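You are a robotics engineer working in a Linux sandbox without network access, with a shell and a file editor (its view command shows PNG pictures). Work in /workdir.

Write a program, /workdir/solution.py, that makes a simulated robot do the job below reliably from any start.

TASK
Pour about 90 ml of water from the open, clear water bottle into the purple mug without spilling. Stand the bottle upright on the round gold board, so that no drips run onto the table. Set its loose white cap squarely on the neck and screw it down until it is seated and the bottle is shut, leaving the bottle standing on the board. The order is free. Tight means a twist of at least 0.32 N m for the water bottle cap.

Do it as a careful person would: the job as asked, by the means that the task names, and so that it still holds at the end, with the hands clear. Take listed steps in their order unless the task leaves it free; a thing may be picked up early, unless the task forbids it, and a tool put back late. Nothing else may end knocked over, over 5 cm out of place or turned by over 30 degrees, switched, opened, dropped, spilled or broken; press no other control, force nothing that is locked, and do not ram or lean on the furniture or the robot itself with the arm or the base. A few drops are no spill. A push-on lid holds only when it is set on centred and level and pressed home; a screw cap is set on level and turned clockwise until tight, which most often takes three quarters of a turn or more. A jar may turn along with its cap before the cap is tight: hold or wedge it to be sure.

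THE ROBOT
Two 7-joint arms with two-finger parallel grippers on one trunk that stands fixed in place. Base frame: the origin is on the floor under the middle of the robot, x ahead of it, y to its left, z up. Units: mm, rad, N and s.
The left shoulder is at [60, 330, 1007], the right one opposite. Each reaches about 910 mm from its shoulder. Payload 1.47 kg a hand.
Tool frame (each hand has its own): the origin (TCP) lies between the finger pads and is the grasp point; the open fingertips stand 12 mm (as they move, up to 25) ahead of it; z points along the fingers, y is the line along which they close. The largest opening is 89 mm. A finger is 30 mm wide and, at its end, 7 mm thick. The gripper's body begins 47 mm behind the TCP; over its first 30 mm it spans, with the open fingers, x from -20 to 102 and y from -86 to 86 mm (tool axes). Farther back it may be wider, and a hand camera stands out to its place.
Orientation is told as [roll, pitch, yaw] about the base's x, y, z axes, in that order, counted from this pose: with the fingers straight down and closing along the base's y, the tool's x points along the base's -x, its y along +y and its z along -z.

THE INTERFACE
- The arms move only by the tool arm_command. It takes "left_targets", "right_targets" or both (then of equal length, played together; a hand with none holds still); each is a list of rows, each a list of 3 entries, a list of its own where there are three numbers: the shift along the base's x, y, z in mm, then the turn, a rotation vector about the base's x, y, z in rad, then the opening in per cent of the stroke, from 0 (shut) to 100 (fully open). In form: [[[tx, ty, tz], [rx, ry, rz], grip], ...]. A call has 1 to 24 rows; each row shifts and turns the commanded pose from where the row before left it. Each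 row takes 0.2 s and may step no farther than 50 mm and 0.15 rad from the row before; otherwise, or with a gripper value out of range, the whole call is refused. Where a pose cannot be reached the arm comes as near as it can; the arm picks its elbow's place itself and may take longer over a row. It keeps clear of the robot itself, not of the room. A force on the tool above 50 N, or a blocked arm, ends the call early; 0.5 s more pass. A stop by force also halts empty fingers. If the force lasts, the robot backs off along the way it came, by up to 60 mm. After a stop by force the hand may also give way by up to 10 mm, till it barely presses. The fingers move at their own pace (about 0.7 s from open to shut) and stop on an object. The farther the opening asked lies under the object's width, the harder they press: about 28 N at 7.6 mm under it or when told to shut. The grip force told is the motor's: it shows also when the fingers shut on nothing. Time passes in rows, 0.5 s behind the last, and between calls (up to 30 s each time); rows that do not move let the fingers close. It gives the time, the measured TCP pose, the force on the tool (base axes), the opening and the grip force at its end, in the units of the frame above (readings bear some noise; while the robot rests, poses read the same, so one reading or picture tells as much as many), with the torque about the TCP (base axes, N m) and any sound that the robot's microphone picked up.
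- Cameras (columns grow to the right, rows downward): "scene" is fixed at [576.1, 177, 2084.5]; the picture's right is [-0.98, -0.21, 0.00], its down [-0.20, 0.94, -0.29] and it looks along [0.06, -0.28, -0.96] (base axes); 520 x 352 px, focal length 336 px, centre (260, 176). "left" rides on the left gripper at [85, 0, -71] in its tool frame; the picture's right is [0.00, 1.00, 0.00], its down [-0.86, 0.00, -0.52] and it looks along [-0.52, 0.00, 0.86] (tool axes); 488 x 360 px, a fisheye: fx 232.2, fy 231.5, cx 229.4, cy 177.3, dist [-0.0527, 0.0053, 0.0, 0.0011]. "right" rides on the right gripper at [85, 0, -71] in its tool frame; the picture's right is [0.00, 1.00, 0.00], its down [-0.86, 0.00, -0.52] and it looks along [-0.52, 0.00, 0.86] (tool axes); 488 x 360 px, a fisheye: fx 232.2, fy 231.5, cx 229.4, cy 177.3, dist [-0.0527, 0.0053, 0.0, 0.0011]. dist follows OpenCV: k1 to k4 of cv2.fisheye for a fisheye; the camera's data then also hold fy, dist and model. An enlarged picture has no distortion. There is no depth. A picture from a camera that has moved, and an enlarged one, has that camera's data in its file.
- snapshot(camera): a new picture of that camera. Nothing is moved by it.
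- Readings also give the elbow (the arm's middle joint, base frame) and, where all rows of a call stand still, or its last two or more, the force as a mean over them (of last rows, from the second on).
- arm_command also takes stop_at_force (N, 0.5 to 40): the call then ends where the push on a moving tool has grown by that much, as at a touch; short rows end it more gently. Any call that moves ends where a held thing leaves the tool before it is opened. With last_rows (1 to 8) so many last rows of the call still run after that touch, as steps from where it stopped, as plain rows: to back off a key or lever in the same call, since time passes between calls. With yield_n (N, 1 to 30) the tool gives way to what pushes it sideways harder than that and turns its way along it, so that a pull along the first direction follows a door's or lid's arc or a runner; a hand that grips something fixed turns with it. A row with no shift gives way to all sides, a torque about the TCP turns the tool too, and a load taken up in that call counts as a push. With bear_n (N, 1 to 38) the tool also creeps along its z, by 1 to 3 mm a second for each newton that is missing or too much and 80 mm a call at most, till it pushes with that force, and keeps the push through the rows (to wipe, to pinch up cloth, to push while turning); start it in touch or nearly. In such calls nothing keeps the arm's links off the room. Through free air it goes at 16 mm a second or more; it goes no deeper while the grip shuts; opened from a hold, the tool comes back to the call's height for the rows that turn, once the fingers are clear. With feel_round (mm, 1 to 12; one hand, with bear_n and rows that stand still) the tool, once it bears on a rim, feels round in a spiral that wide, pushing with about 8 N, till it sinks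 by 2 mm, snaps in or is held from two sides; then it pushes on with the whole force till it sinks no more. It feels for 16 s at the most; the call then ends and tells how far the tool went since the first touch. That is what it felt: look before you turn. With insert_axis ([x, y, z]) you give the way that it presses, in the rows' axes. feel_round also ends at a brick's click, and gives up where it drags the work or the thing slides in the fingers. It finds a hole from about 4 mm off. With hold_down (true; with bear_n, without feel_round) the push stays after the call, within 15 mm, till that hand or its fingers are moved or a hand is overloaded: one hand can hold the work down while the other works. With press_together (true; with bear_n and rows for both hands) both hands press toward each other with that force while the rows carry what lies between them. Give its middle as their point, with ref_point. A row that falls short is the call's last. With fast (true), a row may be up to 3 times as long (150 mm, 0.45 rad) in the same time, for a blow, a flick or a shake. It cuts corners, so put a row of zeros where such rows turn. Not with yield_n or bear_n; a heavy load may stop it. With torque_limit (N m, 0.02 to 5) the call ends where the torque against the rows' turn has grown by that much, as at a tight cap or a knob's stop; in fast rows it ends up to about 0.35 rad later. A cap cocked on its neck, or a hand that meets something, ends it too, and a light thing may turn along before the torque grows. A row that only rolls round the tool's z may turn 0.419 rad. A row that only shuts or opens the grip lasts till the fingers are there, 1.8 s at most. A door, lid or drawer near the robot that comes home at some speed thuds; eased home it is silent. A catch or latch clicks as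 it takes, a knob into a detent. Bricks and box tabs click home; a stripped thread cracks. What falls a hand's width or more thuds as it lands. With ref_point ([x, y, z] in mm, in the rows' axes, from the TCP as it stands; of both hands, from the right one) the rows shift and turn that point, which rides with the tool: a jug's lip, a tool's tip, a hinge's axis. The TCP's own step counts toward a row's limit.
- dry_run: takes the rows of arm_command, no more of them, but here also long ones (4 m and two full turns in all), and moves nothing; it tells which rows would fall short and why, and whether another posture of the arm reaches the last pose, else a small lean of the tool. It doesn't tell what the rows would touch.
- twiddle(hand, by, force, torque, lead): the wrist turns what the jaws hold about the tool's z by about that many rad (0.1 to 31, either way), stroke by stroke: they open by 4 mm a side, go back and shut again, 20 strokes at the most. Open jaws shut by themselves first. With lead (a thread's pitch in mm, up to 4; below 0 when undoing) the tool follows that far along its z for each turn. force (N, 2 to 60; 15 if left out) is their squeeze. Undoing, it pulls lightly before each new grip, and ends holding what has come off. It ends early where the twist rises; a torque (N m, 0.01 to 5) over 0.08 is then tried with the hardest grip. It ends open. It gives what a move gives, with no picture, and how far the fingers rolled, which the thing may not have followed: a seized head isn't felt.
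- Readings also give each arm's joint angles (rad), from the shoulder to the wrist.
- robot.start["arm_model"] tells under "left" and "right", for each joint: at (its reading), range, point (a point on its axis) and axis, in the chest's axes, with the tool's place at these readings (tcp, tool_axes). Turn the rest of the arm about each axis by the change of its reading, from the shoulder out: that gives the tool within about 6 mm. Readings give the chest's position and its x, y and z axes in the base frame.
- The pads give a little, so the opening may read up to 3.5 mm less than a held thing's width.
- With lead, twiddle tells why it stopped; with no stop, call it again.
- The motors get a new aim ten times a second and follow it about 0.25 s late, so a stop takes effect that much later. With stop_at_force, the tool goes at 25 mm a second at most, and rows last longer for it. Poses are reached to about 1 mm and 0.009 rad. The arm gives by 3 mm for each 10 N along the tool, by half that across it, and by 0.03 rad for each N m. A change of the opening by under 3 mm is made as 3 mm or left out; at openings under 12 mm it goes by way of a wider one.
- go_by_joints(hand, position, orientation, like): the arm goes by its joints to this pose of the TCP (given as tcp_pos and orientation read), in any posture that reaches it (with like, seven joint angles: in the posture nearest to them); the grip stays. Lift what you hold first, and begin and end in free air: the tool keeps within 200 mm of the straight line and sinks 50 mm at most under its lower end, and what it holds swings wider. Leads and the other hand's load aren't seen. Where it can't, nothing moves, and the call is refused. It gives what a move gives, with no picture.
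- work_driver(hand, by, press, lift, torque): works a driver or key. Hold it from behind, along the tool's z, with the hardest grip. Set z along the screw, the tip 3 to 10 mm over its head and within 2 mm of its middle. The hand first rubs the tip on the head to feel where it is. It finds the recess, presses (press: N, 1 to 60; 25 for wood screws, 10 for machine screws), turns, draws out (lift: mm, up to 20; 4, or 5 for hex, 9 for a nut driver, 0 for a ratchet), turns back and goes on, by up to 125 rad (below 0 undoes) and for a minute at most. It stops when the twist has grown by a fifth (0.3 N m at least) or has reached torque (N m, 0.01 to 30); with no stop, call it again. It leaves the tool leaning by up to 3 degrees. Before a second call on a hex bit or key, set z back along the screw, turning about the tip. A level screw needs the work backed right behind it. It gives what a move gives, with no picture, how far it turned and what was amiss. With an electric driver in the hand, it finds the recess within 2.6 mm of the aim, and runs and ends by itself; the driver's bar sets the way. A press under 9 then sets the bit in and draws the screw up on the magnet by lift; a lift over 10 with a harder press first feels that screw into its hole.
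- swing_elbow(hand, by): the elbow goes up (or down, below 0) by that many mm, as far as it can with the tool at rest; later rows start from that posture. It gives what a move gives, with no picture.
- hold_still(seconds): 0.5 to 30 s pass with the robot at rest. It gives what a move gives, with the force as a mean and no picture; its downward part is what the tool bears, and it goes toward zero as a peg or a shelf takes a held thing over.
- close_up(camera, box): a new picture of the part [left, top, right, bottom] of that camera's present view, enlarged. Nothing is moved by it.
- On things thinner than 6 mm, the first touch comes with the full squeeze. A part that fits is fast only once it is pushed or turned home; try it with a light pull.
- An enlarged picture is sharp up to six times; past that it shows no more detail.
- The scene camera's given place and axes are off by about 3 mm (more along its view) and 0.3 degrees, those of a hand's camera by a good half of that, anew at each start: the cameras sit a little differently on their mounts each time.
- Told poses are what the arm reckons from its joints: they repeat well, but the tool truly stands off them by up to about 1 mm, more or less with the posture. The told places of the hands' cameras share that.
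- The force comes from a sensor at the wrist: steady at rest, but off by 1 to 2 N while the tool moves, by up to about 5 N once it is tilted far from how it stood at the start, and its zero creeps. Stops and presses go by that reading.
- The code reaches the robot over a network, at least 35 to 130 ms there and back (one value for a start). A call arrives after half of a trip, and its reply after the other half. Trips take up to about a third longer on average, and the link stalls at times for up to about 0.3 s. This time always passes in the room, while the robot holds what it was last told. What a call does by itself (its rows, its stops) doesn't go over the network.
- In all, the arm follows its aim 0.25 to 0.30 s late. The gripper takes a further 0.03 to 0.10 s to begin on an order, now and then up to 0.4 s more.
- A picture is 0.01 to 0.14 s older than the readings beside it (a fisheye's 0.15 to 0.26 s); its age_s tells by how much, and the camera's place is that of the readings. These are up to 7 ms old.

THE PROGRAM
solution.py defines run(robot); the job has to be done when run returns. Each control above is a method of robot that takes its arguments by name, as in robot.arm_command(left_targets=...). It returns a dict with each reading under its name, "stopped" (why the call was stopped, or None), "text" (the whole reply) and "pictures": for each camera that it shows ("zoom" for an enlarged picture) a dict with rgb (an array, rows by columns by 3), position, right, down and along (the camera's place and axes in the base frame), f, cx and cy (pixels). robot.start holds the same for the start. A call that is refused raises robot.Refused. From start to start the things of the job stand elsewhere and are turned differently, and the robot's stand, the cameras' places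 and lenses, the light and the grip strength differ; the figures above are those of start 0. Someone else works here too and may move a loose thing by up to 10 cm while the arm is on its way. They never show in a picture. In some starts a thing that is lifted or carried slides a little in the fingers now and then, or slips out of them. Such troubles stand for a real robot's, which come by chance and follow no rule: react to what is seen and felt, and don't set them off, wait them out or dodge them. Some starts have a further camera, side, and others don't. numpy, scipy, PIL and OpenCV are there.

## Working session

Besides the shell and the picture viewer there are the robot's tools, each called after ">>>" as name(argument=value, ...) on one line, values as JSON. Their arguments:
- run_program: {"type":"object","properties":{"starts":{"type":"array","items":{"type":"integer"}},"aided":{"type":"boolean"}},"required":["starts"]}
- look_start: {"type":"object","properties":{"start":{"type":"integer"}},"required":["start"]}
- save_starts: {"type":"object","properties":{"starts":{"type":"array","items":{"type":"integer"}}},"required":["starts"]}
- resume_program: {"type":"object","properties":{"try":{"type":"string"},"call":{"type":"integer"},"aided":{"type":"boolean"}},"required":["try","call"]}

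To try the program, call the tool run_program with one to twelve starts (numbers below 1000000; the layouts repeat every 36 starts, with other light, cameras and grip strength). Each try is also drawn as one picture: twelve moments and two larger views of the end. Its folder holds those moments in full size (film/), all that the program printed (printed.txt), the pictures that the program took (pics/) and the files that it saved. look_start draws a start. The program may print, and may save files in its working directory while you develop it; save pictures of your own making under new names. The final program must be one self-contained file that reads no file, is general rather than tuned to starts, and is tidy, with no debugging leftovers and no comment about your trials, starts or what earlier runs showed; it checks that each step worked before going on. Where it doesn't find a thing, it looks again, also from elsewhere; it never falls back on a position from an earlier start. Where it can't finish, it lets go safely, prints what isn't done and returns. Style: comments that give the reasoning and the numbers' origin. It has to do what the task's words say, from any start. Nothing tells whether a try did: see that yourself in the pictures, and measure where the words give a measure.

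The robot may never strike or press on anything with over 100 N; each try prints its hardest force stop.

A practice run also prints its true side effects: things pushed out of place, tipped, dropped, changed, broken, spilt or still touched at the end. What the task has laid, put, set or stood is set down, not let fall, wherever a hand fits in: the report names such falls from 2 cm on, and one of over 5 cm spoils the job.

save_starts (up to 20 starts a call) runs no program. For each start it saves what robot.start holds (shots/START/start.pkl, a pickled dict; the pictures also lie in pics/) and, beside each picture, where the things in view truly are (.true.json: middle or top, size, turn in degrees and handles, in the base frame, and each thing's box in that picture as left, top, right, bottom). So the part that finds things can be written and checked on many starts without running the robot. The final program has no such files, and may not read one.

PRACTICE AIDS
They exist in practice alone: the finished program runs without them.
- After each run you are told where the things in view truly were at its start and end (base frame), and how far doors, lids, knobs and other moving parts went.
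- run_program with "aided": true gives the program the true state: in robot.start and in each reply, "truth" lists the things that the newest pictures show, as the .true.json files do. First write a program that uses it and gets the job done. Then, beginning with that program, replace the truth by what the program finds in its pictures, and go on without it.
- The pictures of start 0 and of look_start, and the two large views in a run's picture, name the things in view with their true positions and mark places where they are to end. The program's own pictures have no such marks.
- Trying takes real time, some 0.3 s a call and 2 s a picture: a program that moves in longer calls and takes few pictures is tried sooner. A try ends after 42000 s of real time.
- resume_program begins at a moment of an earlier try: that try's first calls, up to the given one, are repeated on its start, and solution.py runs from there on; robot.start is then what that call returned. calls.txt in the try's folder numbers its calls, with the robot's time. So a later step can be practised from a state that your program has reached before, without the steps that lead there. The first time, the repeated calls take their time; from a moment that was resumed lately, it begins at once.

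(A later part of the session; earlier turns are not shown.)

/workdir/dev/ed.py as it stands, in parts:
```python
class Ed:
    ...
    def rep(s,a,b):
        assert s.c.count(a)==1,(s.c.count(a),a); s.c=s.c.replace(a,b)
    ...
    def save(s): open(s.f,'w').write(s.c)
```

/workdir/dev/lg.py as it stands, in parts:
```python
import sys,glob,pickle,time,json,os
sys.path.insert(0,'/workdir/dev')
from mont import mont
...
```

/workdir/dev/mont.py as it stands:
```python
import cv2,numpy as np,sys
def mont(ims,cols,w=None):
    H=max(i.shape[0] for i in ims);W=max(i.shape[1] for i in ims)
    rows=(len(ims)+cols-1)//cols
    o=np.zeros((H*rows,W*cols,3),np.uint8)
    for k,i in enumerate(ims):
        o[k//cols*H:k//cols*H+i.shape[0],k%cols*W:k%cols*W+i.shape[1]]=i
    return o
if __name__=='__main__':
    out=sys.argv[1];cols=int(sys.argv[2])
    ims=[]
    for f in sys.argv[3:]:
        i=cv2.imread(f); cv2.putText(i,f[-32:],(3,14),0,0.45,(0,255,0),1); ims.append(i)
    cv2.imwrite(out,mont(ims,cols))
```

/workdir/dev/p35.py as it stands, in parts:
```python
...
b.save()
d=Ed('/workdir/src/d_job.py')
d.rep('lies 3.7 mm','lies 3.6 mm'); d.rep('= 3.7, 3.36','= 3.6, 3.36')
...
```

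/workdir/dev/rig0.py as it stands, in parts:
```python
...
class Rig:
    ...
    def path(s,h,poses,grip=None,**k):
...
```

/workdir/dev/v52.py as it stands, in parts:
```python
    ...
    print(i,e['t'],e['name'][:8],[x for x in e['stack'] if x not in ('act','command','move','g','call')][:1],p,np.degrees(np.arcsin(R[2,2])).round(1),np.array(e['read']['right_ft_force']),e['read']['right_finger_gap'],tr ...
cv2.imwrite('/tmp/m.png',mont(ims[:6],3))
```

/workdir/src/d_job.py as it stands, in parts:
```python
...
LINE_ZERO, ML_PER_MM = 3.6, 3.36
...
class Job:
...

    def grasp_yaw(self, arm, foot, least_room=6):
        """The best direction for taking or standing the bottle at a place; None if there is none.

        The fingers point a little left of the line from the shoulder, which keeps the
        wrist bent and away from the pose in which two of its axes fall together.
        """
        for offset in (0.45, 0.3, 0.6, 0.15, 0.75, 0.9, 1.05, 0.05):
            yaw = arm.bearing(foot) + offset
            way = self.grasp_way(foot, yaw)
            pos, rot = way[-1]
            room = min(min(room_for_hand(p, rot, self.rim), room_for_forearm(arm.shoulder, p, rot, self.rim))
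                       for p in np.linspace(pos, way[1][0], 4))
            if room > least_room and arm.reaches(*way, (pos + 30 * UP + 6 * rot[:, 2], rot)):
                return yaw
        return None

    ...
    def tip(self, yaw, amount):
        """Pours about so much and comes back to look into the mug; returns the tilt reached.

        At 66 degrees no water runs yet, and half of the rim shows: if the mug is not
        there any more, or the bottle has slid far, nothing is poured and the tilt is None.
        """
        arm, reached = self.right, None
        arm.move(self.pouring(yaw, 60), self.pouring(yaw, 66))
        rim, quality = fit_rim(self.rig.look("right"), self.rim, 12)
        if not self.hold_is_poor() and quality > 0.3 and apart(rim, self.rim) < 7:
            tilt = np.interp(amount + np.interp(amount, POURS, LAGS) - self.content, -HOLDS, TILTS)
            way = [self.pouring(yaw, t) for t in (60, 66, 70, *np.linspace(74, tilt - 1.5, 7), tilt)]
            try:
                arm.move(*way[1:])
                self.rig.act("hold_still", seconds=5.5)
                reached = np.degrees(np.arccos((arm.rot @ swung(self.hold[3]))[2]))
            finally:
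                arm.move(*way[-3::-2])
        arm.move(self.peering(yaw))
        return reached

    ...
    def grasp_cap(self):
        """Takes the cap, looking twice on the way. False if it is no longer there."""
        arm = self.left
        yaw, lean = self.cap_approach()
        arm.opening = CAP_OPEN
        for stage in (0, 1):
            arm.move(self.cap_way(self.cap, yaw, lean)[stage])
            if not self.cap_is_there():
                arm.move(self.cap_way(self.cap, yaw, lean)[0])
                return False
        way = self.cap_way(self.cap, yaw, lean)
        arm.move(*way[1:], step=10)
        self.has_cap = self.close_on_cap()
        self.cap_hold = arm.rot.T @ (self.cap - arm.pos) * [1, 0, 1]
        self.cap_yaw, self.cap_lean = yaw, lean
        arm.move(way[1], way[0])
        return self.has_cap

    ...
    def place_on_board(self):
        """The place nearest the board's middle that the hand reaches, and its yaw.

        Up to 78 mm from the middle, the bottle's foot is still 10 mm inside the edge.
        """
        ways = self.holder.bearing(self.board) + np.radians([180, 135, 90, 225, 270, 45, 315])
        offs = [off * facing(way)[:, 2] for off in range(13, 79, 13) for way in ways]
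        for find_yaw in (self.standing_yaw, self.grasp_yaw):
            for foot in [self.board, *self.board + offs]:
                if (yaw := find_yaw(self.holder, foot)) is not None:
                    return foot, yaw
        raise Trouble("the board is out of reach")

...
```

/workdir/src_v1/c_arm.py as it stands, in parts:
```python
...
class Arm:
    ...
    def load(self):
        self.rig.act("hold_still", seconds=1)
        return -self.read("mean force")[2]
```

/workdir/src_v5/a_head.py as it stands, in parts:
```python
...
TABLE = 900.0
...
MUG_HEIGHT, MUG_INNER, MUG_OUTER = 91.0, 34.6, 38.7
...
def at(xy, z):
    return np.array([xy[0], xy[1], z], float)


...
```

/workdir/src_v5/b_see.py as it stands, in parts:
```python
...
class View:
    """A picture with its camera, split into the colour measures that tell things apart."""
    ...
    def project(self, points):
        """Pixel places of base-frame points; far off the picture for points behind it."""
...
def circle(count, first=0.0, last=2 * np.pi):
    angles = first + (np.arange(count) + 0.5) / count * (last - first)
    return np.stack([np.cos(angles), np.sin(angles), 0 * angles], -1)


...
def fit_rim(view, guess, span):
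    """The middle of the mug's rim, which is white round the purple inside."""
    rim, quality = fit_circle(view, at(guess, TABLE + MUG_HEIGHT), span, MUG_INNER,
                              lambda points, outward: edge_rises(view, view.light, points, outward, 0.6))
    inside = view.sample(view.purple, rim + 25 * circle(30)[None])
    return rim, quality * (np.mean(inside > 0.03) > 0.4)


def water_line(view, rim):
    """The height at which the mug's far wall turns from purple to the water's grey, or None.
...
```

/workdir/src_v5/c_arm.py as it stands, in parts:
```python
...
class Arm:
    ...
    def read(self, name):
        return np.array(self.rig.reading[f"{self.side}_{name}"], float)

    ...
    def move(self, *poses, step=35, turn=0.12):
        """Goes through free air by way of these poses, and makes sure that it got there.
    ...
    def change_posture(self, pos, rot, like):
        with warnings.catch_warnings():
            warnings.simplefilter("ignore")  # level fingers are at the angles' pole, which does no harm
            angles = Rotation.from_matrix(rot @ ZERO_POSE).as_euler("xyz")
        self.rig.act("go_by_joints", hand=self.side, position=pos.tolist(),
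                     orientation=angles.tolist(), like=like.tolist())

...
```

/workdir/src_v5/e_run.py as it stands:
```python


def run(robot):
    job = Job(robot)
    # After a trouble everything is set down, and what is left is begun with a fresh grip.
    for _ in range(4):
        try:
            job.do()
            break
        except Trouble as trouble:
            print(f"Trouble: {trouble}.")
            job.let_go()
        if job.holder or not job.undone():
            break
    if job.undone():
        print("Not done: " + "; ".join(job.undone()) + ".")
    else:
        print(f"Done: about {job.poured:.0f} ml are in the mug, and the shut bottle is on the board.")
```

View /workdir/runs/031_start370/film.png

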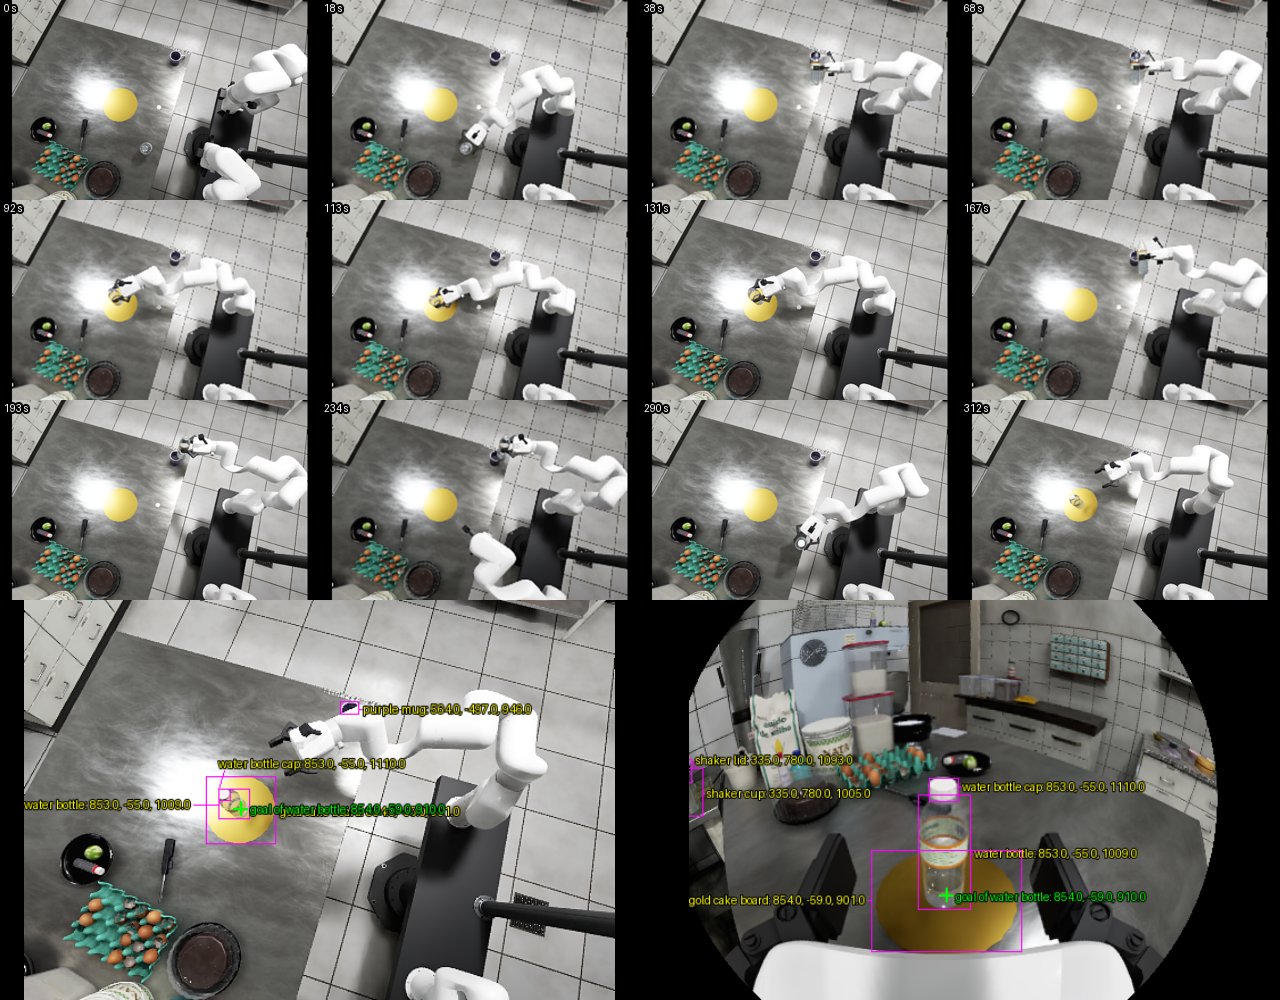

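```bash
cd /workdir; cat > dev/v55.py <<'EOF'
# final mug close-up and last bottle view of unaided runs; events inferred from the calls
import sys; sys.path.insert(0,'/workdir/dev')
from lg import *
ims=[]
for d in sys.argv[1:]:
    best=None
    for f in sorted(glob.glob(d+'/pics/*_zoom.json')):
        c=json.load(open(f)); im=cv2.imread(f[:-4]+'png'); c['rgb']=im[:,:,::-1]; v=View(c)
        if v.position[2]>1250 or (v.purple>0.05).mean()<0.15: continue
        t=(TABLE+MUG_HEIGHT-v.position[2])/v.axes[2][2]
        if t>230: continue
        best=(v,im,v.position+t*v.axes[2],f)
    v,im,g,f=best; rim,q=fit_rim(v,g,20); line=water_line(v,rim); im=im.copy()
    far=np.arctan2(*(rim-v.position)[1::-1])
    for ml,col in ((60,(0,0,255)),(90,(0,255,0)),(120,(0,0,255))):
        for u in v.project(at(rim,TABLE+LINE_ZERO+ml/ML_PER_MM)+MUG_INNER*circle(5,far-1.1,far+1.1)): cv2.circle(im,tuple(int(x) for x in u),2,col,-1)
    im=cv2.resize(im,(330,330)); cv2.putText(im,'%s %.0f'%(d[-3:],(line-LINE_ZERO)*ML_PER_MM),(3,16),0,.6,(0,255,255),2); ims.append(im)
    C=[l.split() for l in open(d+'/calls.txt')]
    print(d[5:],'joints at',[c[1] for c in C if c[3]=='go_by_joints'][2:],'holds',len([c for c in C if c[3]=='hold_still']),'tw',[c[1] for c in C if c[3]=='twiddle'],'end',C[-1][1])
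cv2.imwrite('/tmp/m.png',mont(ims,4))
EOF
python3 dev/v55.py runs/031_*
```

```text
Traceback (most recent call last):
  File "/workdir/dev/v55.py", line 13, in <module>
    v,im,g,f=best; rim,q=fit_rim(v,g,20); line=water_line(v,rim); im=im.copy()
    ^^^^^^^^
TypeError: cannot unpack non-iterable NoneType object
```

```bash
cd /workdir; cat runs/031_start360/pics/065_zoom.json; echo; python3 - <<'EOF'
import sys; sys.path.insert(0,'/workdir/dev')
from lg import *
for f in sorted(glob.glob('runs/031_start360/pics/*_zoom.json')):
    c=json.load(open(f)); im=cv2.imread(f[:-4]+'png'); c['rgb']=im[:,:,::-1]; v=View(c)
    print(f[-13:],im.shape,v.position,(v.purple>0.05).mean().round(2),(TABLE+MUG_HEIGHT-v.position[2])/v.axes[2][2])
EOF
```

```text
{"position": [537.5, -476.9, 1168.8], "right": [-0.0267, -0.6206, -0.7837], "down": [-0.8432, 0.435, -0.3159], "along": [0.537, 0.6524, -0.5348], "f": 506.0, "cx": -179.3, "cy": 241.3, "age_s": 0.213}
006_zoom.json (488, 488, 3) [ 444.5 -454.7 1362.4] 0.16 495.9273601281881
007_zoom.json (488, 488, 3) [ 444.6 -454.5 1362.3] 0.0 495.7276368491321
008_zoom.json (352, 520, 3) [ 620.7  502.8 1917.3] 0.0 1163.1089904570567
009_zoom.json (488, 488, 3) [ 444.6 -454.7 1362.2] 0.0 495.5279668936057
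035_zoom.json (488, 488, 3) [ 538.7 -476.7 1169. ] 0.18 331.286059929276
045_zoom.json (488, 488, 3) [ 537.2 -476.6 1168.2] 0.15 331.95953540651936
055_zoom.json (488, 488, 3) [ 538.3 -476.2 1169.2] 0.16 331.4115677887299
065_zoom.json (488, 488, 3) [ 537.5 -476.9 1168.8] 0.15 332.4607329842931
071_zoom.json (352, 520, 3) [ 620.7  502.8 1917.3] 0.09 1163.1089904570567
076_zoom.json (488, 488, 3) [ 615.6 -128.5 1105.5] 0.0 133.51212686567163
079_zoom.json (488, 488, 3) [ 649.3 -169.3 1024.9] 0.0 39.723459104757545
112_zoom.json (352, 520, 3) [ 620.7  502.8 1917.3] 0.09 1163.1089904570567
```

```bash
cd /workdir; python3 - <<'EOF'
s=open('dev/v55.py').read()
a=s.index("        if v.position[2]>1250"); b=s.index("    v,im,g,f=best")
s=s[:a]+'''        if not 1150<v.position[2]<1190 or (v.purple>0.05).mean()<0.06: continue
        ray=np.array([(244-c['cx'])/c['f'],(244-c['cy'])/c['f'],1])@v.axes
        best=(v,im,v.position+(TABLE+MUG_HEIGHT-v.position[2])/ray[2]*ray,f)
'''+s[b:]
s=s.replace("im=cv2.resize(im,(330,330))","u,w=v.project(rim).astype(int); im=cv2.resize(im[max(w-170,0):w+170,max(u-170,0):u+170],(360,360))")
open('dev/v55.py','w').write(s)
EOF
python3 dev/v55.py runs/031_*
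```

```text
031_start360 joints at [] holds 5 tw ['147.7'] end 177.4
031_start363 joints at [] holds 6 tw ['165.4'] end 195.8
031_start365 joints at ['12.0', '54.2'] holds 8 tw ['250.1'] end 280.4
031_start367 joints at [] holds 5 tw ['145.3'] end 175.2
031_start370 joints at ['190.4', '212.0'] holds 7 tw ['281.8'] end 312.3
031_start375 joints at [] holds 5 tw ['145.6'] end 175.4
031_start379 joints at ['13.5', '54.3'] holds 6 tw ['194.2'] end 222.8
031_start383 joints at ['12.7', '53.9'] holds 8 tw ['236.7'] end 265.9
031_start385 joints at ['16.1', '58.6'] holds 6 tw ['199.6'] end 230.2
031_start388 joints at [] holds 6 tw ['187.0'] end 227.8
031_start391 joints at [] holds 5 tw ['143.7'] end 180.9
031_start394 joints at [] holds 6 tw ['179.6'] end 209.8
```

View /tmp/m.png

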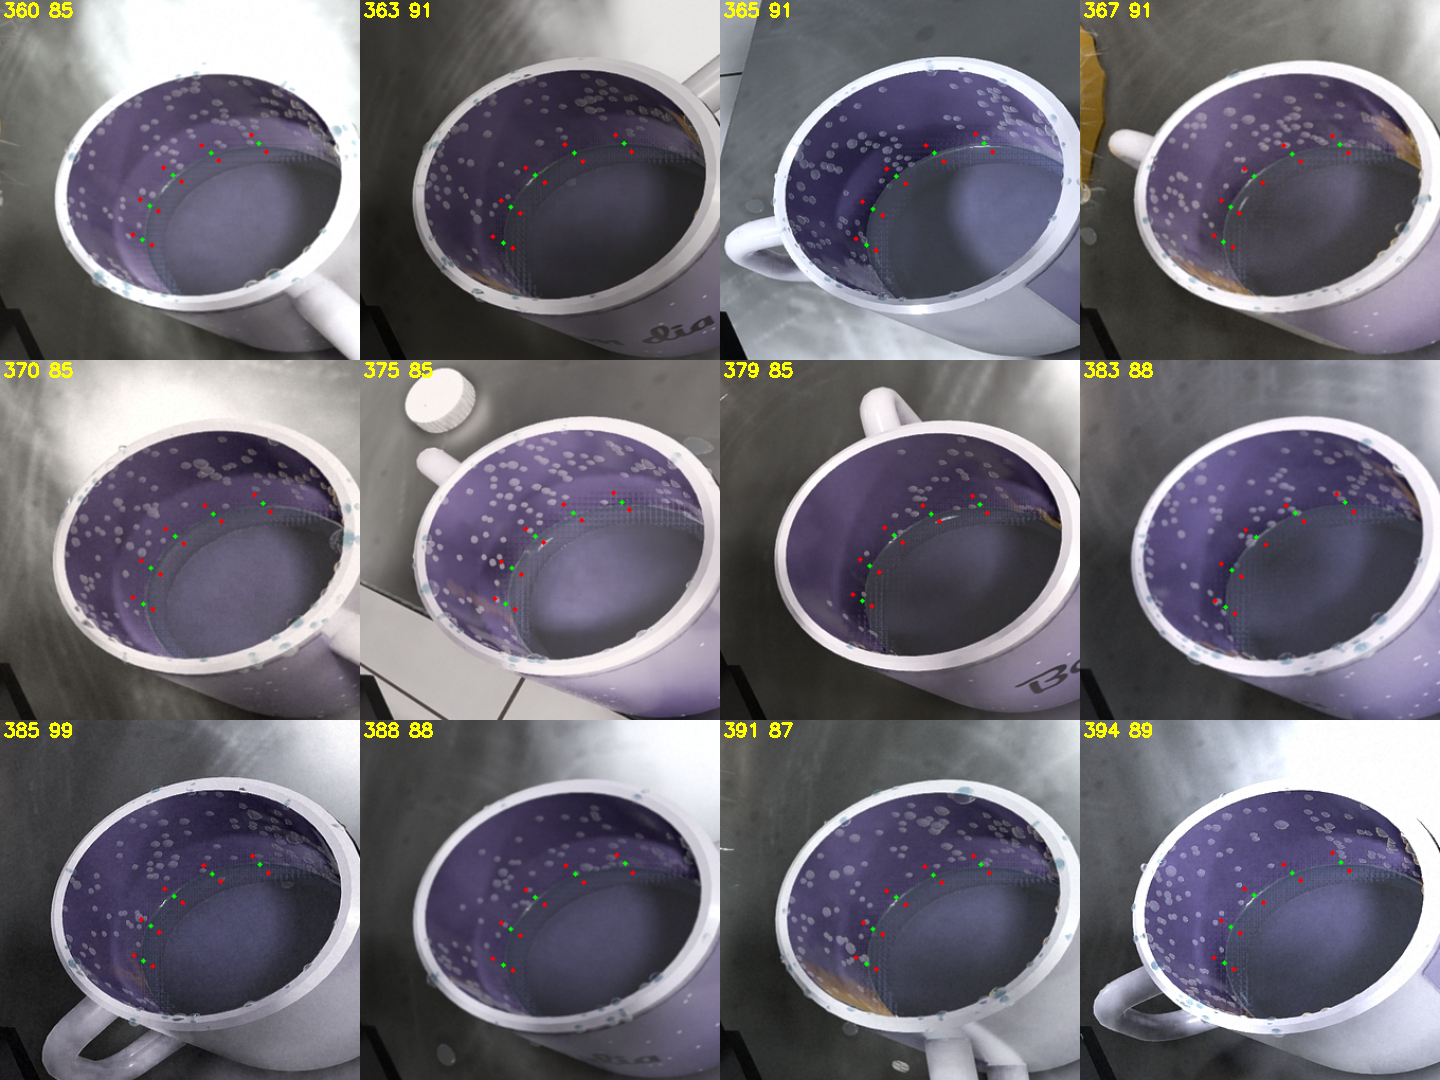

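```bash
cd /workdir; awk '$2>60 && $2<256 {printf "%s:%s:%s ", $1,$2,substr($4,1,5)}' runs/031_start370/calls.txt; echo; ls runs/031_start370/pics | grep png | tail -48 | tr '\n' ' '
```

```text
41:62.4:hold_ 42:64.6:arm_c 43:66.2:arm_c 44:66.3:snaps 45:66.5:close 46:68.4:arm_c 47:68.5:snaps 48:71.6:arm_c 49:77.7:hold_ 50:79.9:arm_c 51:81.8:arm_c 52:81.9:snaps 53:82.0:close 54:85.9:arm_c 55:86.0:snaps 56:86.1:close 57:86.2:dry_r 58:86.3:dry_r 59:87.8:arm_c 60:91.6:arm_c 61:91.7:snaps 62:91.8:snaps 63:93.3:arm_c 64:94.5:arm_c 65:94.6:snaps 66:100.1:arm_c 67:101.5:arm_c 68:101.6:snaps 69:102.9:arm_c 70:103.9:arm_c 71:105.8:arm_c 72:105.9:snaps 73:108.3:arm_c 74:108.4:snaps 75:109.7:arm_c 76:111.1:hold_ 77:112.9:arm_c 78:113.0:snaps 79:114.7:arm_c 80:114.8:snaps 81:117.9:arm_c 82:118.0:dry_r 83:119.4:arm_c 84:123.2:arm_c 85:123.3:snaps 86:125.0:arm_c 87:125.1:snaps 88:125.3:close 89:125.4:dry_r 90:125.5:dry_r 91:126.9:arm_c 92:130.8:arm_c 93:130.8:snaps 94:131.0:snaps 95:132.4:arm_c 96:133.7:arm_c 97:133.8:snaps 98:139.3:arm_c 99:140.7:arm_c 100:140.8:snaps 101:142.9:arm_c 102:144.1:arm_c 103:145.9:arm_c 104:146.0:snaps 105:148.5:arm_c 106:148.6:snaps 107:149.9:arm_c 108:151.3:hold_ 109:153.1:arm_c 110:153.1:snaps 111:154.8:arm_c 112:154.9:snaps 113:158.1:arm_c 114:158.2:dry_r 115:159.6:arm_c 116:163.4:arm_c 117:163.5:snaps 118:166.8:arm_c 119:166.9:snaps 120:167.1:close 121:170.7:arm_c 122:172.2:arm_c 123:172.3:snaps 124:172.4:snaps 125:172.6:close 126:172.7:dry_r 127:172.8:dry_r 128:177.6:arm_c 129:177.7:snaps 130:177.8:close 131:179.5:arm_c 132:179.6:snaps 133:179.8:close 134:181.8:arm_c 135:183.1:arm_c 136:184.7:arm_c 137:185.7:arm_c 138:187.8:arm_c 139:190.4:go_by 140:191.8:arm_c 141:193.1:arm_c 142:193.1:snaps 143:193.3:snaps 144:193.5:close 145:193.6:dry_r 146:193.7:dry_r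 147:199.3:arm_c 148:199.4:snaps 149:199.5:close 150:201.2:arm_c 151:201.3:snaps 152:201.4:close 153:203.5:arm_c 154:204.5:arm_c 155:206.3:arm_c 156:207.5:arm_c 157:209.5:arm_c 158:212.0:go_by 159:213.4:arm_c 160:214.6:arm_c 161:214.7:snaps 162:214.9:snaps 163:215.0:close 164:215.2:dry_r 165:215.3:dry_r 166:220.1:arm_c 167:220.2:snaps 168:220.3:close 169:221.6:arm_c 170:221.7:snaps 171:221.9:snaps 172:222.1:close 173:222.2:close 174:222.3:dry_r 175:223.9:arm_c 176:224.0:snaps 177:224.2:close 178:225.8:arm_c 179:225.9:snaps 180:226.0:close 181:228.1:arm_c 182:229.4:arm_c 183:231.2:arm_c 184:233.8:arm_c 185:233.9:snaps 186:235.5:arm_c 187:239.5:arm_c 188:242.5:arm_c 189:242.6:snaps 190:244.0:arm_c 191:245.6:arm_c 192:247.3:arm_c 193:248.6:arm_c 194:250.0:arm_c 195:251.9:arm_c 196:251.9:snaps 197:253.1:arm_c 198:253.2:snaps 199:254.5:arm_c 200:255.5:arm_c 
122_right.png 125_right.png 129_right.png 131_right.png 137_right.png 140_right.png 141_zoom.png 144_right.png 145_scene.png 146_zoom.png 150_left.png 151_zoom.png 153_left.png 154_zoom.png 165_right.png 166_scene.png 167_zoom.png 171_left.png 172_zoom.png 174_left.png 175_zoom.png 185_right.png 186_scene.png 187_zoom.png 191_left.png 192_zoom.png 194_left.png 195_scene.png 196_zoom.png 197_zoom.png 200_left.png 201_zoom.png 203_left.png 204_zoom.png 210_right.png 214_right.png 222_right.png 224_right.png 230_right.png 233_scene.png 234_zoom.png 239_right.png 240_scene.png 243_right.png 246_right.png 250_right.png 253_right.png 254_scene.png 
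```

```bash
cd /workdir; cp solution.py solution_031.py; cat > /tmp/e.py <<'EOF'
import sys; sys.path.insert(0,'dev')
from ed import Ed
e=Ed('src/d_job.py')
e.rep('''        self.cap_yaw, self.cap_lean = yaw, lean
        arm.move(way[1], way[0])
''','''        self.cap_yaw, self.cap_lean = yaw, lean
        arm.move(way[1], way[0], step=12)  # gently, as only 11 mm of the cap lie in the fingers
''')
e.save()
EOF
python3 /tmp/e.py; awk 'length>110' src/*.py; cat src/a_head.py src/b_see.py src/c_arm.py src/d_job.py src/e_run.py > solution.py; python3 -m py_compile solution.py; diff solution.py solution_031.py
```

```text
1057c1057
<         arm.move(way[1], way[0], step=12)  # gently, as only 11 mm of the cap lie in the fingers
---
>         arm.move(way[1], way[0])
```

>>> run_program(starts=[433,434,436,438,440,441,443,444,445,446,448,449])

```text
start 433: the program ran to its end; ended at 240 s after 148 calls; force stops 0; side effects: none; picture: runs/032_start433/film.png
truly, at the start (base frame, mm): water bottle middle [531.0, 107.0, 1006.0], turned 34.0 degrees; purple mug middle [799.0, -344.0, 946.0], turned -171.0 degrees; gold cake board middle [794.0, 57.0, 901.0], turned 174.0 degrees; water bottle cap middle [588.0, -118.0, 907.0], turned 0.0 degrees
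truly, at the end (base frame, mm): water bottle middle [793.0, 54.0, 1009.0], turned 28.0 degrees; purple mug middle [799.0, -344.0, 946.0], turned -171.0 degrees; gold cake board middle [794.0, 57.0, 901.0], turned 174.0 degrees; water bottle cap middle [793.0, 54.0, 1110.0], turned 98.0 degrees; shaker lid middle [335.0, 780.0, 1093.0], turned 0.0 degrees; shaker cup middle [335.0, 780.0, 1005.0], turned 0.0 degrees
truly, parts that move: gas lighter trigger slides from 0 (shut) to 6 (open) mm: -0 at the start, -0 to -0 on the way, -0 at the end
Done: about 90 ml are in the mug, and the shut bottle is on the board.

start 434: the program ran to its end; ended at 210 s after 121 calls; force stops 0; side effects: none; picture: runs/032_start434/film.png
truly, at the start (base frame, mm): water bottle middle [539.0, 257.0, 1006.0], turned -109.0 degrees; purple mug middle [633.0, -466.0, 946.0], turned 18.0 degrees; gold cake board middle [859.0, -53.0, 901.0], turned -7.0 degrees; water bottle cap middle [588.0, -118.0, 907.0], turned 0.0 degrees
truly, at the end (base frame, mm): water bottle middle [861.0, -54.0, 1009.0], turned -135.0 degrees; purple mug middle [633.0, -466.0, 946.0], turned 18.0 degrees; gold cake board middle [859.0, -53.0, 901.0], turned -7.0 degrees; water bottle cap middle [861.0, -54.0, 1110.0], turned 88.0 degrees; shaker lid middle [335.0, 780.0, 1093.0], turned 0.0 degrees; shaker cup middle [335.0, 780.0, 1005.0], turned 0.0 degrees
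truly, parts that move: gas lighter trigger slides from 0 (shut) to 6 (open) mm: -0 at the start, -0 to -0 on the way, -0 at the end
Done: about 87 ml are in the mug, and the shut bottle is on the board.

start 436: the program ran to its end; ended at 213 s after 121 calls; force stops 0; side effects: none; picture: runs/032_start436/film.png
truly, at the start (base frame, mm): water bottle middle [634.0, 84.0, 1006.0], turned -26.0 degrees; purple mug middle [638.0, -408.0, 946.0], turned -154.0 degrees; gold cake board middle [853.0, -17.0, 901.0], turned 84.0 degrees
truly, at the end (base frame, mm): water bottle middle [853.0, -16.0, 1009.0], turned -30.0 degrees; purple mug middle [638.0, -408.0, 946.0], turned -154.0 degrees; gold cake board middle [853.0, -17.0, 901.0], turned 84.0 degrees; water bottle cap middle [853.0, -16.0, 1110.0], turned 73.0 degrees; shaker lid middle [385.0, 780.0, 1093.0], turned 0.0 degrees; shaker cup middle [385.0, 780.0, 1005.0], turned 0.0 degrees
truly, parts that move: gas lighter trigger slides from 0 (shut) to 6 (open) mm: -0 at the start, -0 to -0 on the way, -0 at the end
Done: about 89 ml are in the mug, and the shut bottle is on the board.

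start 438: the program ran to its end; ended at 222 s after 120 calls; force stops 0; side effects: none; picture: runs/032_start438/film.png
truly, at the start (base frame, mm): water bottle middle [712.0, 257.0, 1006.0], turned 50.0 degrees; purple mug middle [856.0, -502.0, 946.0], turned 21.0 degrees; gold cake board middle [862.0, -56.0, 901.0], turned 90.0 degrees; shaker lid middle [385.0, 780.0, 1093.0], turned 0.0 degrees; shaker cup middle [385.0, 780.0, 1005.0], turned 0.0 degrees; sanitiser spray trigger middle [332.0, 950.0, 1145.0], turned to -0.0 degrees (shut 0.0, open 20.0); sanitiser spray middle [295.0, 950.0, 1055.0], turned -180.0 degrees; water bottle cap middle [638.0, -118.0, 907.0], turned 0.0 degrees; sponge middle [425.0, 905.0, 940.0]; soap dish middle [425.0, 905.0, 947.0], turned 0.0 degrees; red spatula middle [652.0, 796.0, 971.0], turned 0.0 degrees; small cake pan middle [50.0, 780.0, 946.0], turned 0.0 degrees
truly, at the end (base frame, mm): water bottle middle [861.0, -55.0, 1009.0], turned 19.0 degrees; purple mug middle [856.0, -502.0, 946.0], turned 21.0 degrees; gold cake board middle [862.0, -56.0, 901.0], turned 90.0 degrees; water bottle cap middle [861.0, -55.0, 1110.0], turned 72.0 degrees; shaker lid middle [385.0, 780.0, 1093.0], turned 0.0 degrees; shaker cup middle [385.0, 780.0, 1005.0], turned 0.0 degrees
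truly, parts that move: sanitiser spray trigger turns from 0 (shut) to 20 (open) degrees: -0 at the start, -0 to -0 on the way, -0 at the end; gas lighter trigger slides from 0 (shut) to 6 (open) mm: -0 at the start, -0 to -0 on the way, -0 at the end
Done: about 88 ml are in the mug, and the shut bottle is on the board.

start 440: the program ran to its end; ended at 196 s after 112 calls; force stops 0; side effects: none; picture: runs/032_start440/film.png
truly, at the start (base frame, mm): water bottle middle [665.0, 185.0, 1006.0], turned 3.0 degrees; purple mug middle [553.0, -398.0, 946.0], turned -5.0 degrees; gold cake board middle [954.0, -196.0, 901.0], turned -162.0 degrees; shaker lid middle [335.0, 780.0, 1093.0], turned 0.0 degrees; shaker cup middle [335.0, 780.0, 1005.0], turned 0.0 degrees; water bottle cap middle [588.0, -118.0, 907.0], turned 0.0 degrees
truly, at the end (base frame, mm): water bottle middle [910.0, -203.0, 1009.0], turned -25.0 degrees; purple mug middle [553.0, -398.0, 946.0], turned -5.0 degrees; gold cake board middle [954.0, -196.0, 901.0], turned -162.0 degrees; water bottle cap middle [910.0, -203.0, 1110.0], turned 83.0 degrees; shaker lid middle [335.0, 780.0, 1093.0], turned 0.0 degrees; shaker cup middle [335.0, 780.0, 1005.0], turned 0.0 degrees
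truly, parts that move: gas lighter trigger slides from 0 (shut) to 6 (open) mm: -0 at the start, -0 to -0 on the way, -0 at the end
Done: about 90 ml are in the mug, and the shut bottle is on the board.

start 441: the program ran to its end; ended at 188 s after 114 calls; force stops 0; side effects: none; picture: runs/032_start441/film.png
truly, at the start (base frame, mm): water bottle middle [559.0, 18.0, 1006.0], turned -20.0 degrees; purple mug middle [715.0, -512.0, 946.0], turned -69.0 degrees; gold cake board middle [911.0, -122.0, 901.0], turned -161.0 degrees; water bottle cap middle [588.0, -118.0, 907.0], turned 0.0 degrees
truly, at the end (base frame, mm): water bottle middle [899.0, -128.0, 1009.0], turned -38.0 degrees; purple mug middle [715.0, -512.0, 946.0], turned -69.0 degrees; gold cake board middle [911.0, -122.0, 901.0], turned -161.0 degrees; water bottle cap middle [899.0, -128.0, 1110.0], turned 74.0 degrees; shaker cup middle [335.0, 780.0, 1005.0], turned 0.0 degrees
truly, parts that move: gas lighter trigger slides from 0 (shut) to 6 (open) mm: -0 at the start, -0 to -0 on the way, -0 at the end
Done: about 92 ml are in the mug, and the shut bottle is on the board.

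start 443: the program ran to its end; ended at 203 s after 120 calls; force stops 0; side effects: none; picture: runs/032_start443/film.png
truly, at the start (base frame, mm): water bottle middle [628.0, 270.0, 1006.0], turned 90.0 degrees; purple mug middle [876.0, -365.0, 946.0], turned -113.0 degrees; gold cake board middle [758.0, -27.0, 901.0], turned -83.0 degrees; shaker lid middle [335.0, 830.0, 1093.0], turned 0.0 degrees; water bottle cap middle [588.0, -68.0, 907.0], turned 0.0 degrees; shaker cup middle [335.0, 830.0, 1005.0], turned 0.0 degrees
truly, at the end (base frame, mm): water bottle middle [766.0, -25.0, 1009.0], turned 74.0 degrees; purple mug middle [876.0, -365.0, 946.0], turned -113.0 degrees; gold cake board middle [758.0, -27.0, 901.0], turned -83.0 degrees; water bottle cap middle [766.0, -25.0, 1110.0], turned 67.0 degrees; shaker lid middle [335.0, 830.0, 1093.0], turned 0.0 degrees
truly, parts that move: gas lighter trigger slides from 0 (shut) to 6 (open) mm: -0 at the start, -0 to -0 on the way, -0 at the end
Done: about 88 ml are in the mug, and the shut bottle is on the board.

start 444: the program ran to its end; ended at 201 s after 120 calls; force stops 0; side effects: none; picture: runs/032_start444/film.png
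truly, at the start (base frame, mm): water bottle middle [525.0, 244.0, 1006.0], turned 48.0 degrees; purple mug middle [865.0, -465.0, 946.0], turned -91.0 degrees; gold cake board middle [724.0, 62.0, 901.0], turned 87.0 degrees
truly, at the end (base frame, mm): water bottle middle [725.0, 61.0, 1009.0], turned 31.0 degrees; purple mug middle [865.0, -465.0, 946.0], turned -90.0 degrees; gold cake board middle [724.0, 62.0, 901.0], turned 87.0 degrees; water bottle cap middle [725.0, 61.0, 1110.0], turned 99.0 degrees; shaker lid middle [335.0, 780.0, 1093.0], turned 0.0 degrees; shaker cup middle [335.0, 780.0, 1005.0], turned 0.0 degrees
truly, parts that move: gas lighter trigger slides from 0 (shut) to 6 (open) mm: -0 at the start, -0 to -0 on the way, -0 at the end
Done: about 97 ml are in the mug, and the shut bottle is on the board.

start 445: the program ran to its end; ended at 181 s after 112 calls; force stops 0; side effects: none; picture: runs/032_start445/film.png
truly, at the start (base frame, mm): water bottle middle [535.0, 346.0, 1006.0], turned -109.0 degrees; purple mug middle [842.0, -376.0, 946.0], turned -24.0 degrees; gold cake board middle [677.0, 49.0, 901.0], turned 148.0 degrees; water bottle cap middle [538.0, -168.0, 907.0], turned 0.0 degrees
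truly, at the end (base frame, mm): water bottle middle [676.0, 45.0, 1009.0], turned -150.0 degrees; purple mug middle [842.0, -376.0, 946.0], turned -24.0 degrees; gold cake board middle [677.0, 49.0, 901.0], turned 148.0 degrees; water bottle cap middle [676.0, 45.0, 1110.0], turned 82.0 degrees; shaker lid middle [285.0, 730.0, 1093.0], turned 0.0 degrees; shaker cup middle [285.0, 730.0, 1005.0], turned 0.0 degrees
truly, parts that move: gas lighter trigger slides from 0 (shut) to 6 (open) mm: -0 at the start, -0 to -0 on the way, -0 at the end
Done: about 88 ml are in the mug, and the shut bottle is on the board.

start 446: the program ran to its end; ended at 201 s after 120 calls; force stops 0; side effects: none; picture: runs/032_start446/film.png
truly, at the start (base frame, mm): water bottle middle [715.0, 209.0, 1006.0], turned -34.0 degrees; purple mug middle [591.0, -360.0, 946.0], turned -157.0 degrees; gold cake board middle [771.0, -26.0, 901.0], turned -174.0 degrees
truly, at the end (base frame, mm): water bottle middle [772.0, -23.0, 1009.0], turned -63.0 degrees; purple mug middle [591.0, -360.0, 946.0], turned -157.0 degrees; gold cake board middle [771.0, -26.0, 901.0], turned -174.0 degrees; water bottle cap middle [772.0, -23.0, 1110.0], turned 67.0 degrees; shaker lid middle [335.0, 830.0, 1093.0], turned 0.0 degrees
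truly, parts that move: gas lighter trigger slides from 0 (shut) to 6 (open) mm: -0 at the start, -0 to -0 on the way, -0 at the end
Done: about 90 ml are in the mug, and the shut bottle is on the board.

start 448: the program ran to its end; ended at 276 s after 175 calls; force stops 0; side effects: none; picture: runs/032_start448/film.png
truly, at the start (base frame, mm): water bottle middle [623.0, 266.0, 1006.0], turned 84.0 degrees; purple mug middle [837.0, -263.0, 946.0], turned 97.0 degrees; gold cake board middle [741.0, 1.0, 901.0], turned -72.0 degrees; water bottle cap middle [538.0, -118.0, 907.0], turned 0.0 degrees
truly, at the end (base frame, mm): water bottle middle [741.0, 2.0, 1009.0], turned 51.0 degrees; purple mug middle [837.0, -263.0, 946.0], turned 97.0 degrees; gold cake board middle [741.0, 1.0, 901.0], turned -72.0 degrees; water bottle cap middle [741.0, 2.0, 1110.0], turned 86.0 degrees; shaker lid middle [285.0, 780.0, 1093.0], turned 0.0 degrees; shaker cup middle [285.0, 780.0, 1005.0], turned 0.0 degrees
truly, parts that move: gas lighter trigger slides from 0 (shut) to 6 (open) mm: -0 at the start, -0 to -0 on the way, -0 at the end
Done: about 86 ml are in the mug, and the shut bottle is on the board.

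start 449: the program ran to its end; ended at 198 s after 133 calls; force stops 0; side effects: none; picture: runs/032_start449/film.png
truly, at the start (base frame, mm): water bottle middle [516.0, 255.0, 1006.0], turned -169.0 degrees; purple mug middle [570.0, -384.0, 946.0], turned -103.0 degrees; gold cake board middle [730.0, 7.0, 901.0], turned -6.0 degrees; water bottle cap middle [538.0, -68.0, 907.0], turned 0.0 degrees
truly, at the end (base frame, mm): water bottle middle [729.0, 4.0, 1009.0], turned 156.0 degrees; purple mug middle [570.0, -384.0, 946.0], turned -103.0 degrees; gold cake board middle [730.0, 7.0, 901.0], turned -6.0 degrees; water bottle cap middle [729.0, 4.0, 1110.0], turned 94.0 degrees; shaker lid middle [285.0, 830.0, 1093.0], turned 0.0 degrees
truly, parts that move: gas lighter trigger slides from 0 (shut) to 6 (open) mm: -0 at the start, -0 to -0 on the way, -0 at the end
Done: about 85 ml are in the mug, and the shut bottle is on the board.
```

```bash
cd /workdir; cmp solution.py runs/032_start433/solution.py && echo same; python3 dev/v55.py runs/032_*; cat > dev/v56.py <<'EOF'
import sys,cv2,numpy as np
sys.path.insert(0,'/workdir/dev')
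from mont import mont
ims=[]
for d in sys.argv[1:]:
    im=cv2.imread(d+'/film.png')[600:,640:][110:380,170:440].copy(); cv2.putText(im,d[-3:],(3,18),0,.7,(0,255,255),2); ims.append(im)
cv2.imwrite('/tmp/e.png',mont(ims,4))
EOF
python3 dev/v56.py runs/032_*
```

```text
same
032_start433 joints at [] holds 6 tw ['203.0'] end 240.2
032_start434 joints at [] holds 6 tw ['179.7'] end 210.2
032_start436 joints at [] holds 6 tw ['181.0'] end 213.2
032_start438 joints at [] holds 5 tw ['170.4', '190.8'] end 221.5
032_start440 joints at [] holds 5 tw ['161.3'] end 195.6
032_start441 joints at [] holds 5 tw ['158.2'] end 188.2
032_start443 joints at [] holds 6 tw ['173.1'] end 202.8
032_start444 joints at [] holds 6 tw ['170.2'] end 201.1
032_start445 joints at [] holds 5 tw ['151.2'] end 180.5
032_start446 joints at [] holds 6 tw ['169.6'] end 201.2
032_start448 joints at [] holds 6 tw ['245.2'] end 275.9
032_start449 joints at [] holds 6 tw ['168.2'] end 197.7
```

View /tmp/m.png

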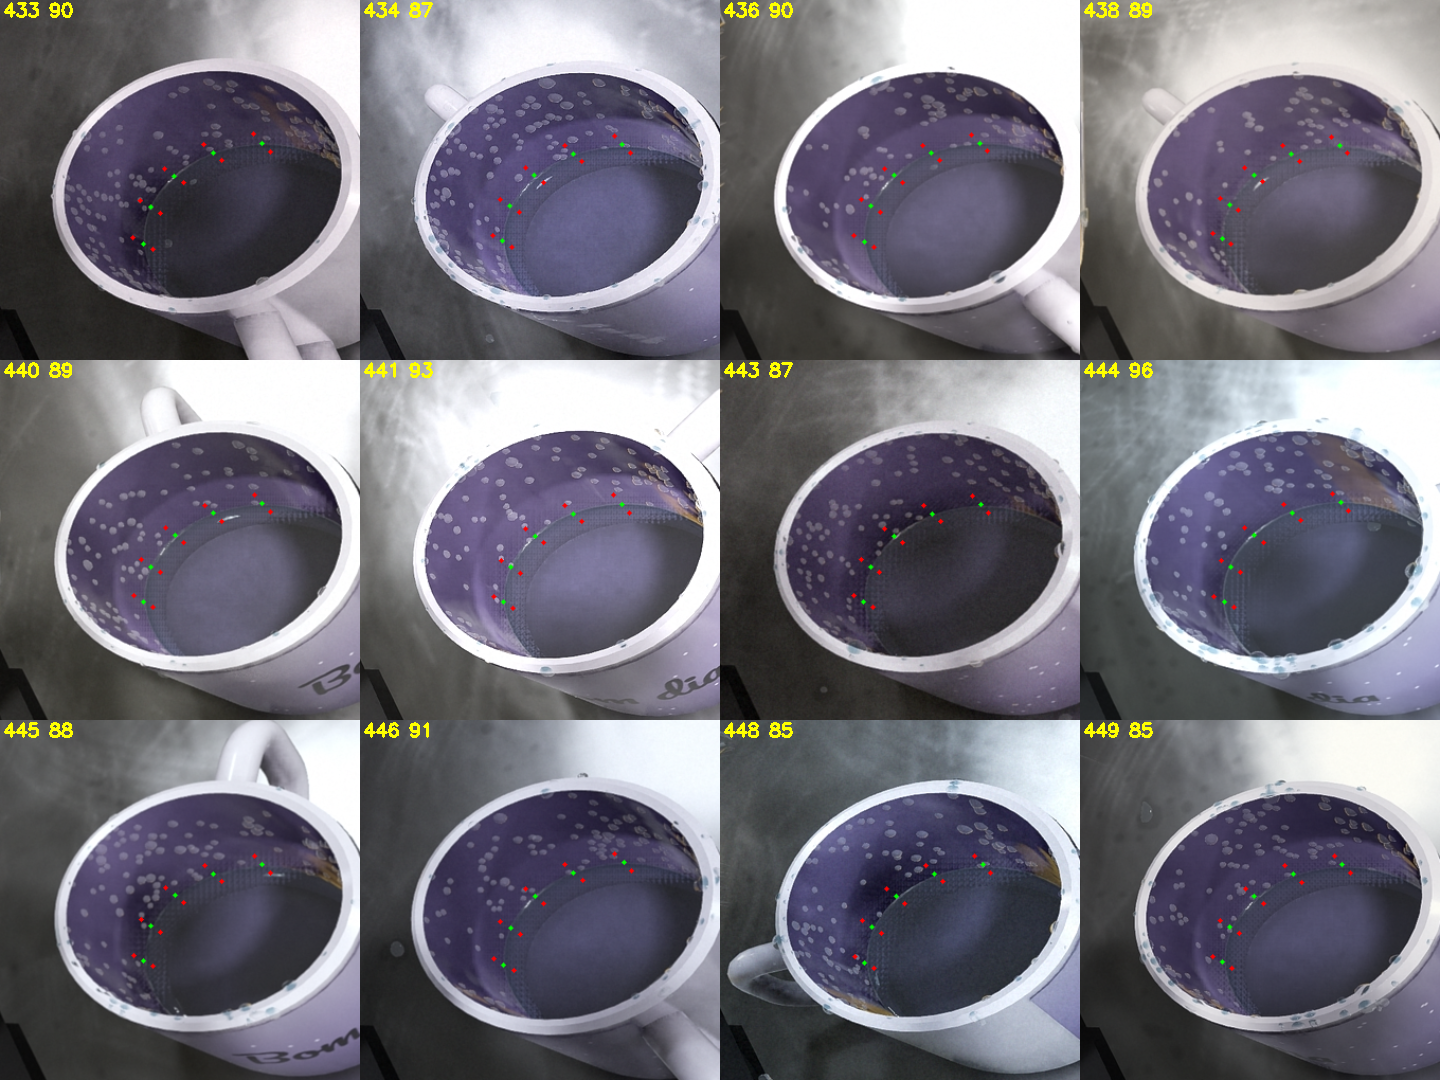

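View /tmp/e.png

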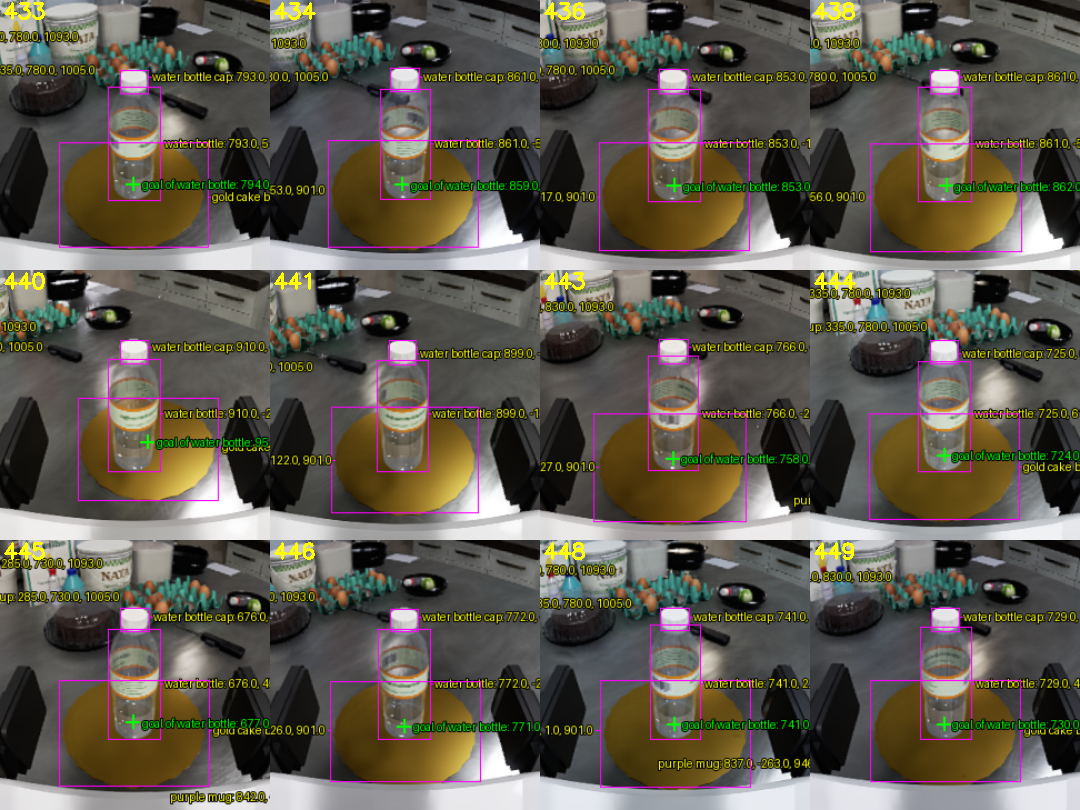

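```bash
cd /workdir; cp solution.py solution_032.py; cat > /tmp/e.py <<'EOF'
import sys; sys.path.insert(0,'dev')
from ed import Ed
e=Ed('src/d_job.py')
e.rep('least_room=6','least_room=8')
e.rep('''        Up to 78 mm from the middle, the bottle's foot is still 10 mm inside the edge.
''','''        Up to 78 mm from the middle, the bottle's foot is still 10 mm inside the edge.
        Until it is shut it has to be taken again, so places with reach to spare come first.
''')
e.rep('''        for find_yaw in (self.standing_yaw, self.grasp_yaw):
''','''        for find_yaw in [self.grasp_yaw] if self.tight else [self.standing_yaw, self.grasp_yaw]:
''')
e.save()
EOF
python3 /tmp/e.py; awk 'length>110' src/*.py; cat src/a_head.py src/b_see.py src/c_arm.py src/d_job.py src/e_run.py > solution.py; python3 -m py_compile solution.py; diff solution.py solution_032.py; grep -n -i -E "start [0-9]|trial|earlier run|practice|truth|debug|open\(|pickle|print\(" solution.py
```

```text
703c703
<     def grasp_yaw(self, arm, foot, least_room=8):
---
>     def grasp_yaw(self, arm, foot, least_room=6):
1289d1288
<         Until it is shut it has to be taken again, so places with reach to spare come first.
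1293c1292
<         for find_yaw in [self.grasp_yaw] if self.tight else [self.standing_yaw, self.grasp_yaw]:
---
>         for find_yaw in (self.standing_yaw, self.grasp_yaw):
198:    score(trials, step) rates many trials at once. It is told the grid's step, so that
204:        trials = best[:, None] + np.stack(np.meshgrid(*ticks), -1).reshape(-1, len(step))
205:        trials = np.unique(trials.reshape(-1, len(step)).round(6), axis=0)
206:        scores = score(trials, step[0])
207:        best, span, step = trials[np.argsort(-scores)[:20]], np.minimum(span, step / 2), step / 2
227:    def score(trials, step):
228:        middles = np.c_[trials, np.full(len(trials), guess[2])][:, None]
293:    def score(trials, step):
294:        return edge_rises(view, view.light, pos + (points + trials[:, None]) @ rot.T,
323:    def score(trials, step):
324:        middles = np.c_[trials, np.full(len(trials), floor + LABEL_MIDDLE)]
325:        return label_share(view, middles, np.tile(UP, (len(trials), 1)), step)
338:    def score(trials, step):
339:        return label_share(view, pos + trials[:, :3] @ rot.T, swung(trials[:, 3]) @ rot.T, step, gap)
1371:                print(f"While letting go: {trouble}.")
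1388:            print(f"Trouble: {trouble}.")
1393:        print("Not done: " + "; ".join(job.undone()) + ".")
1395:        print(f"Done: about {job.poured:.0f} ml are in the mug, and the shut bottle is on the board.")
```

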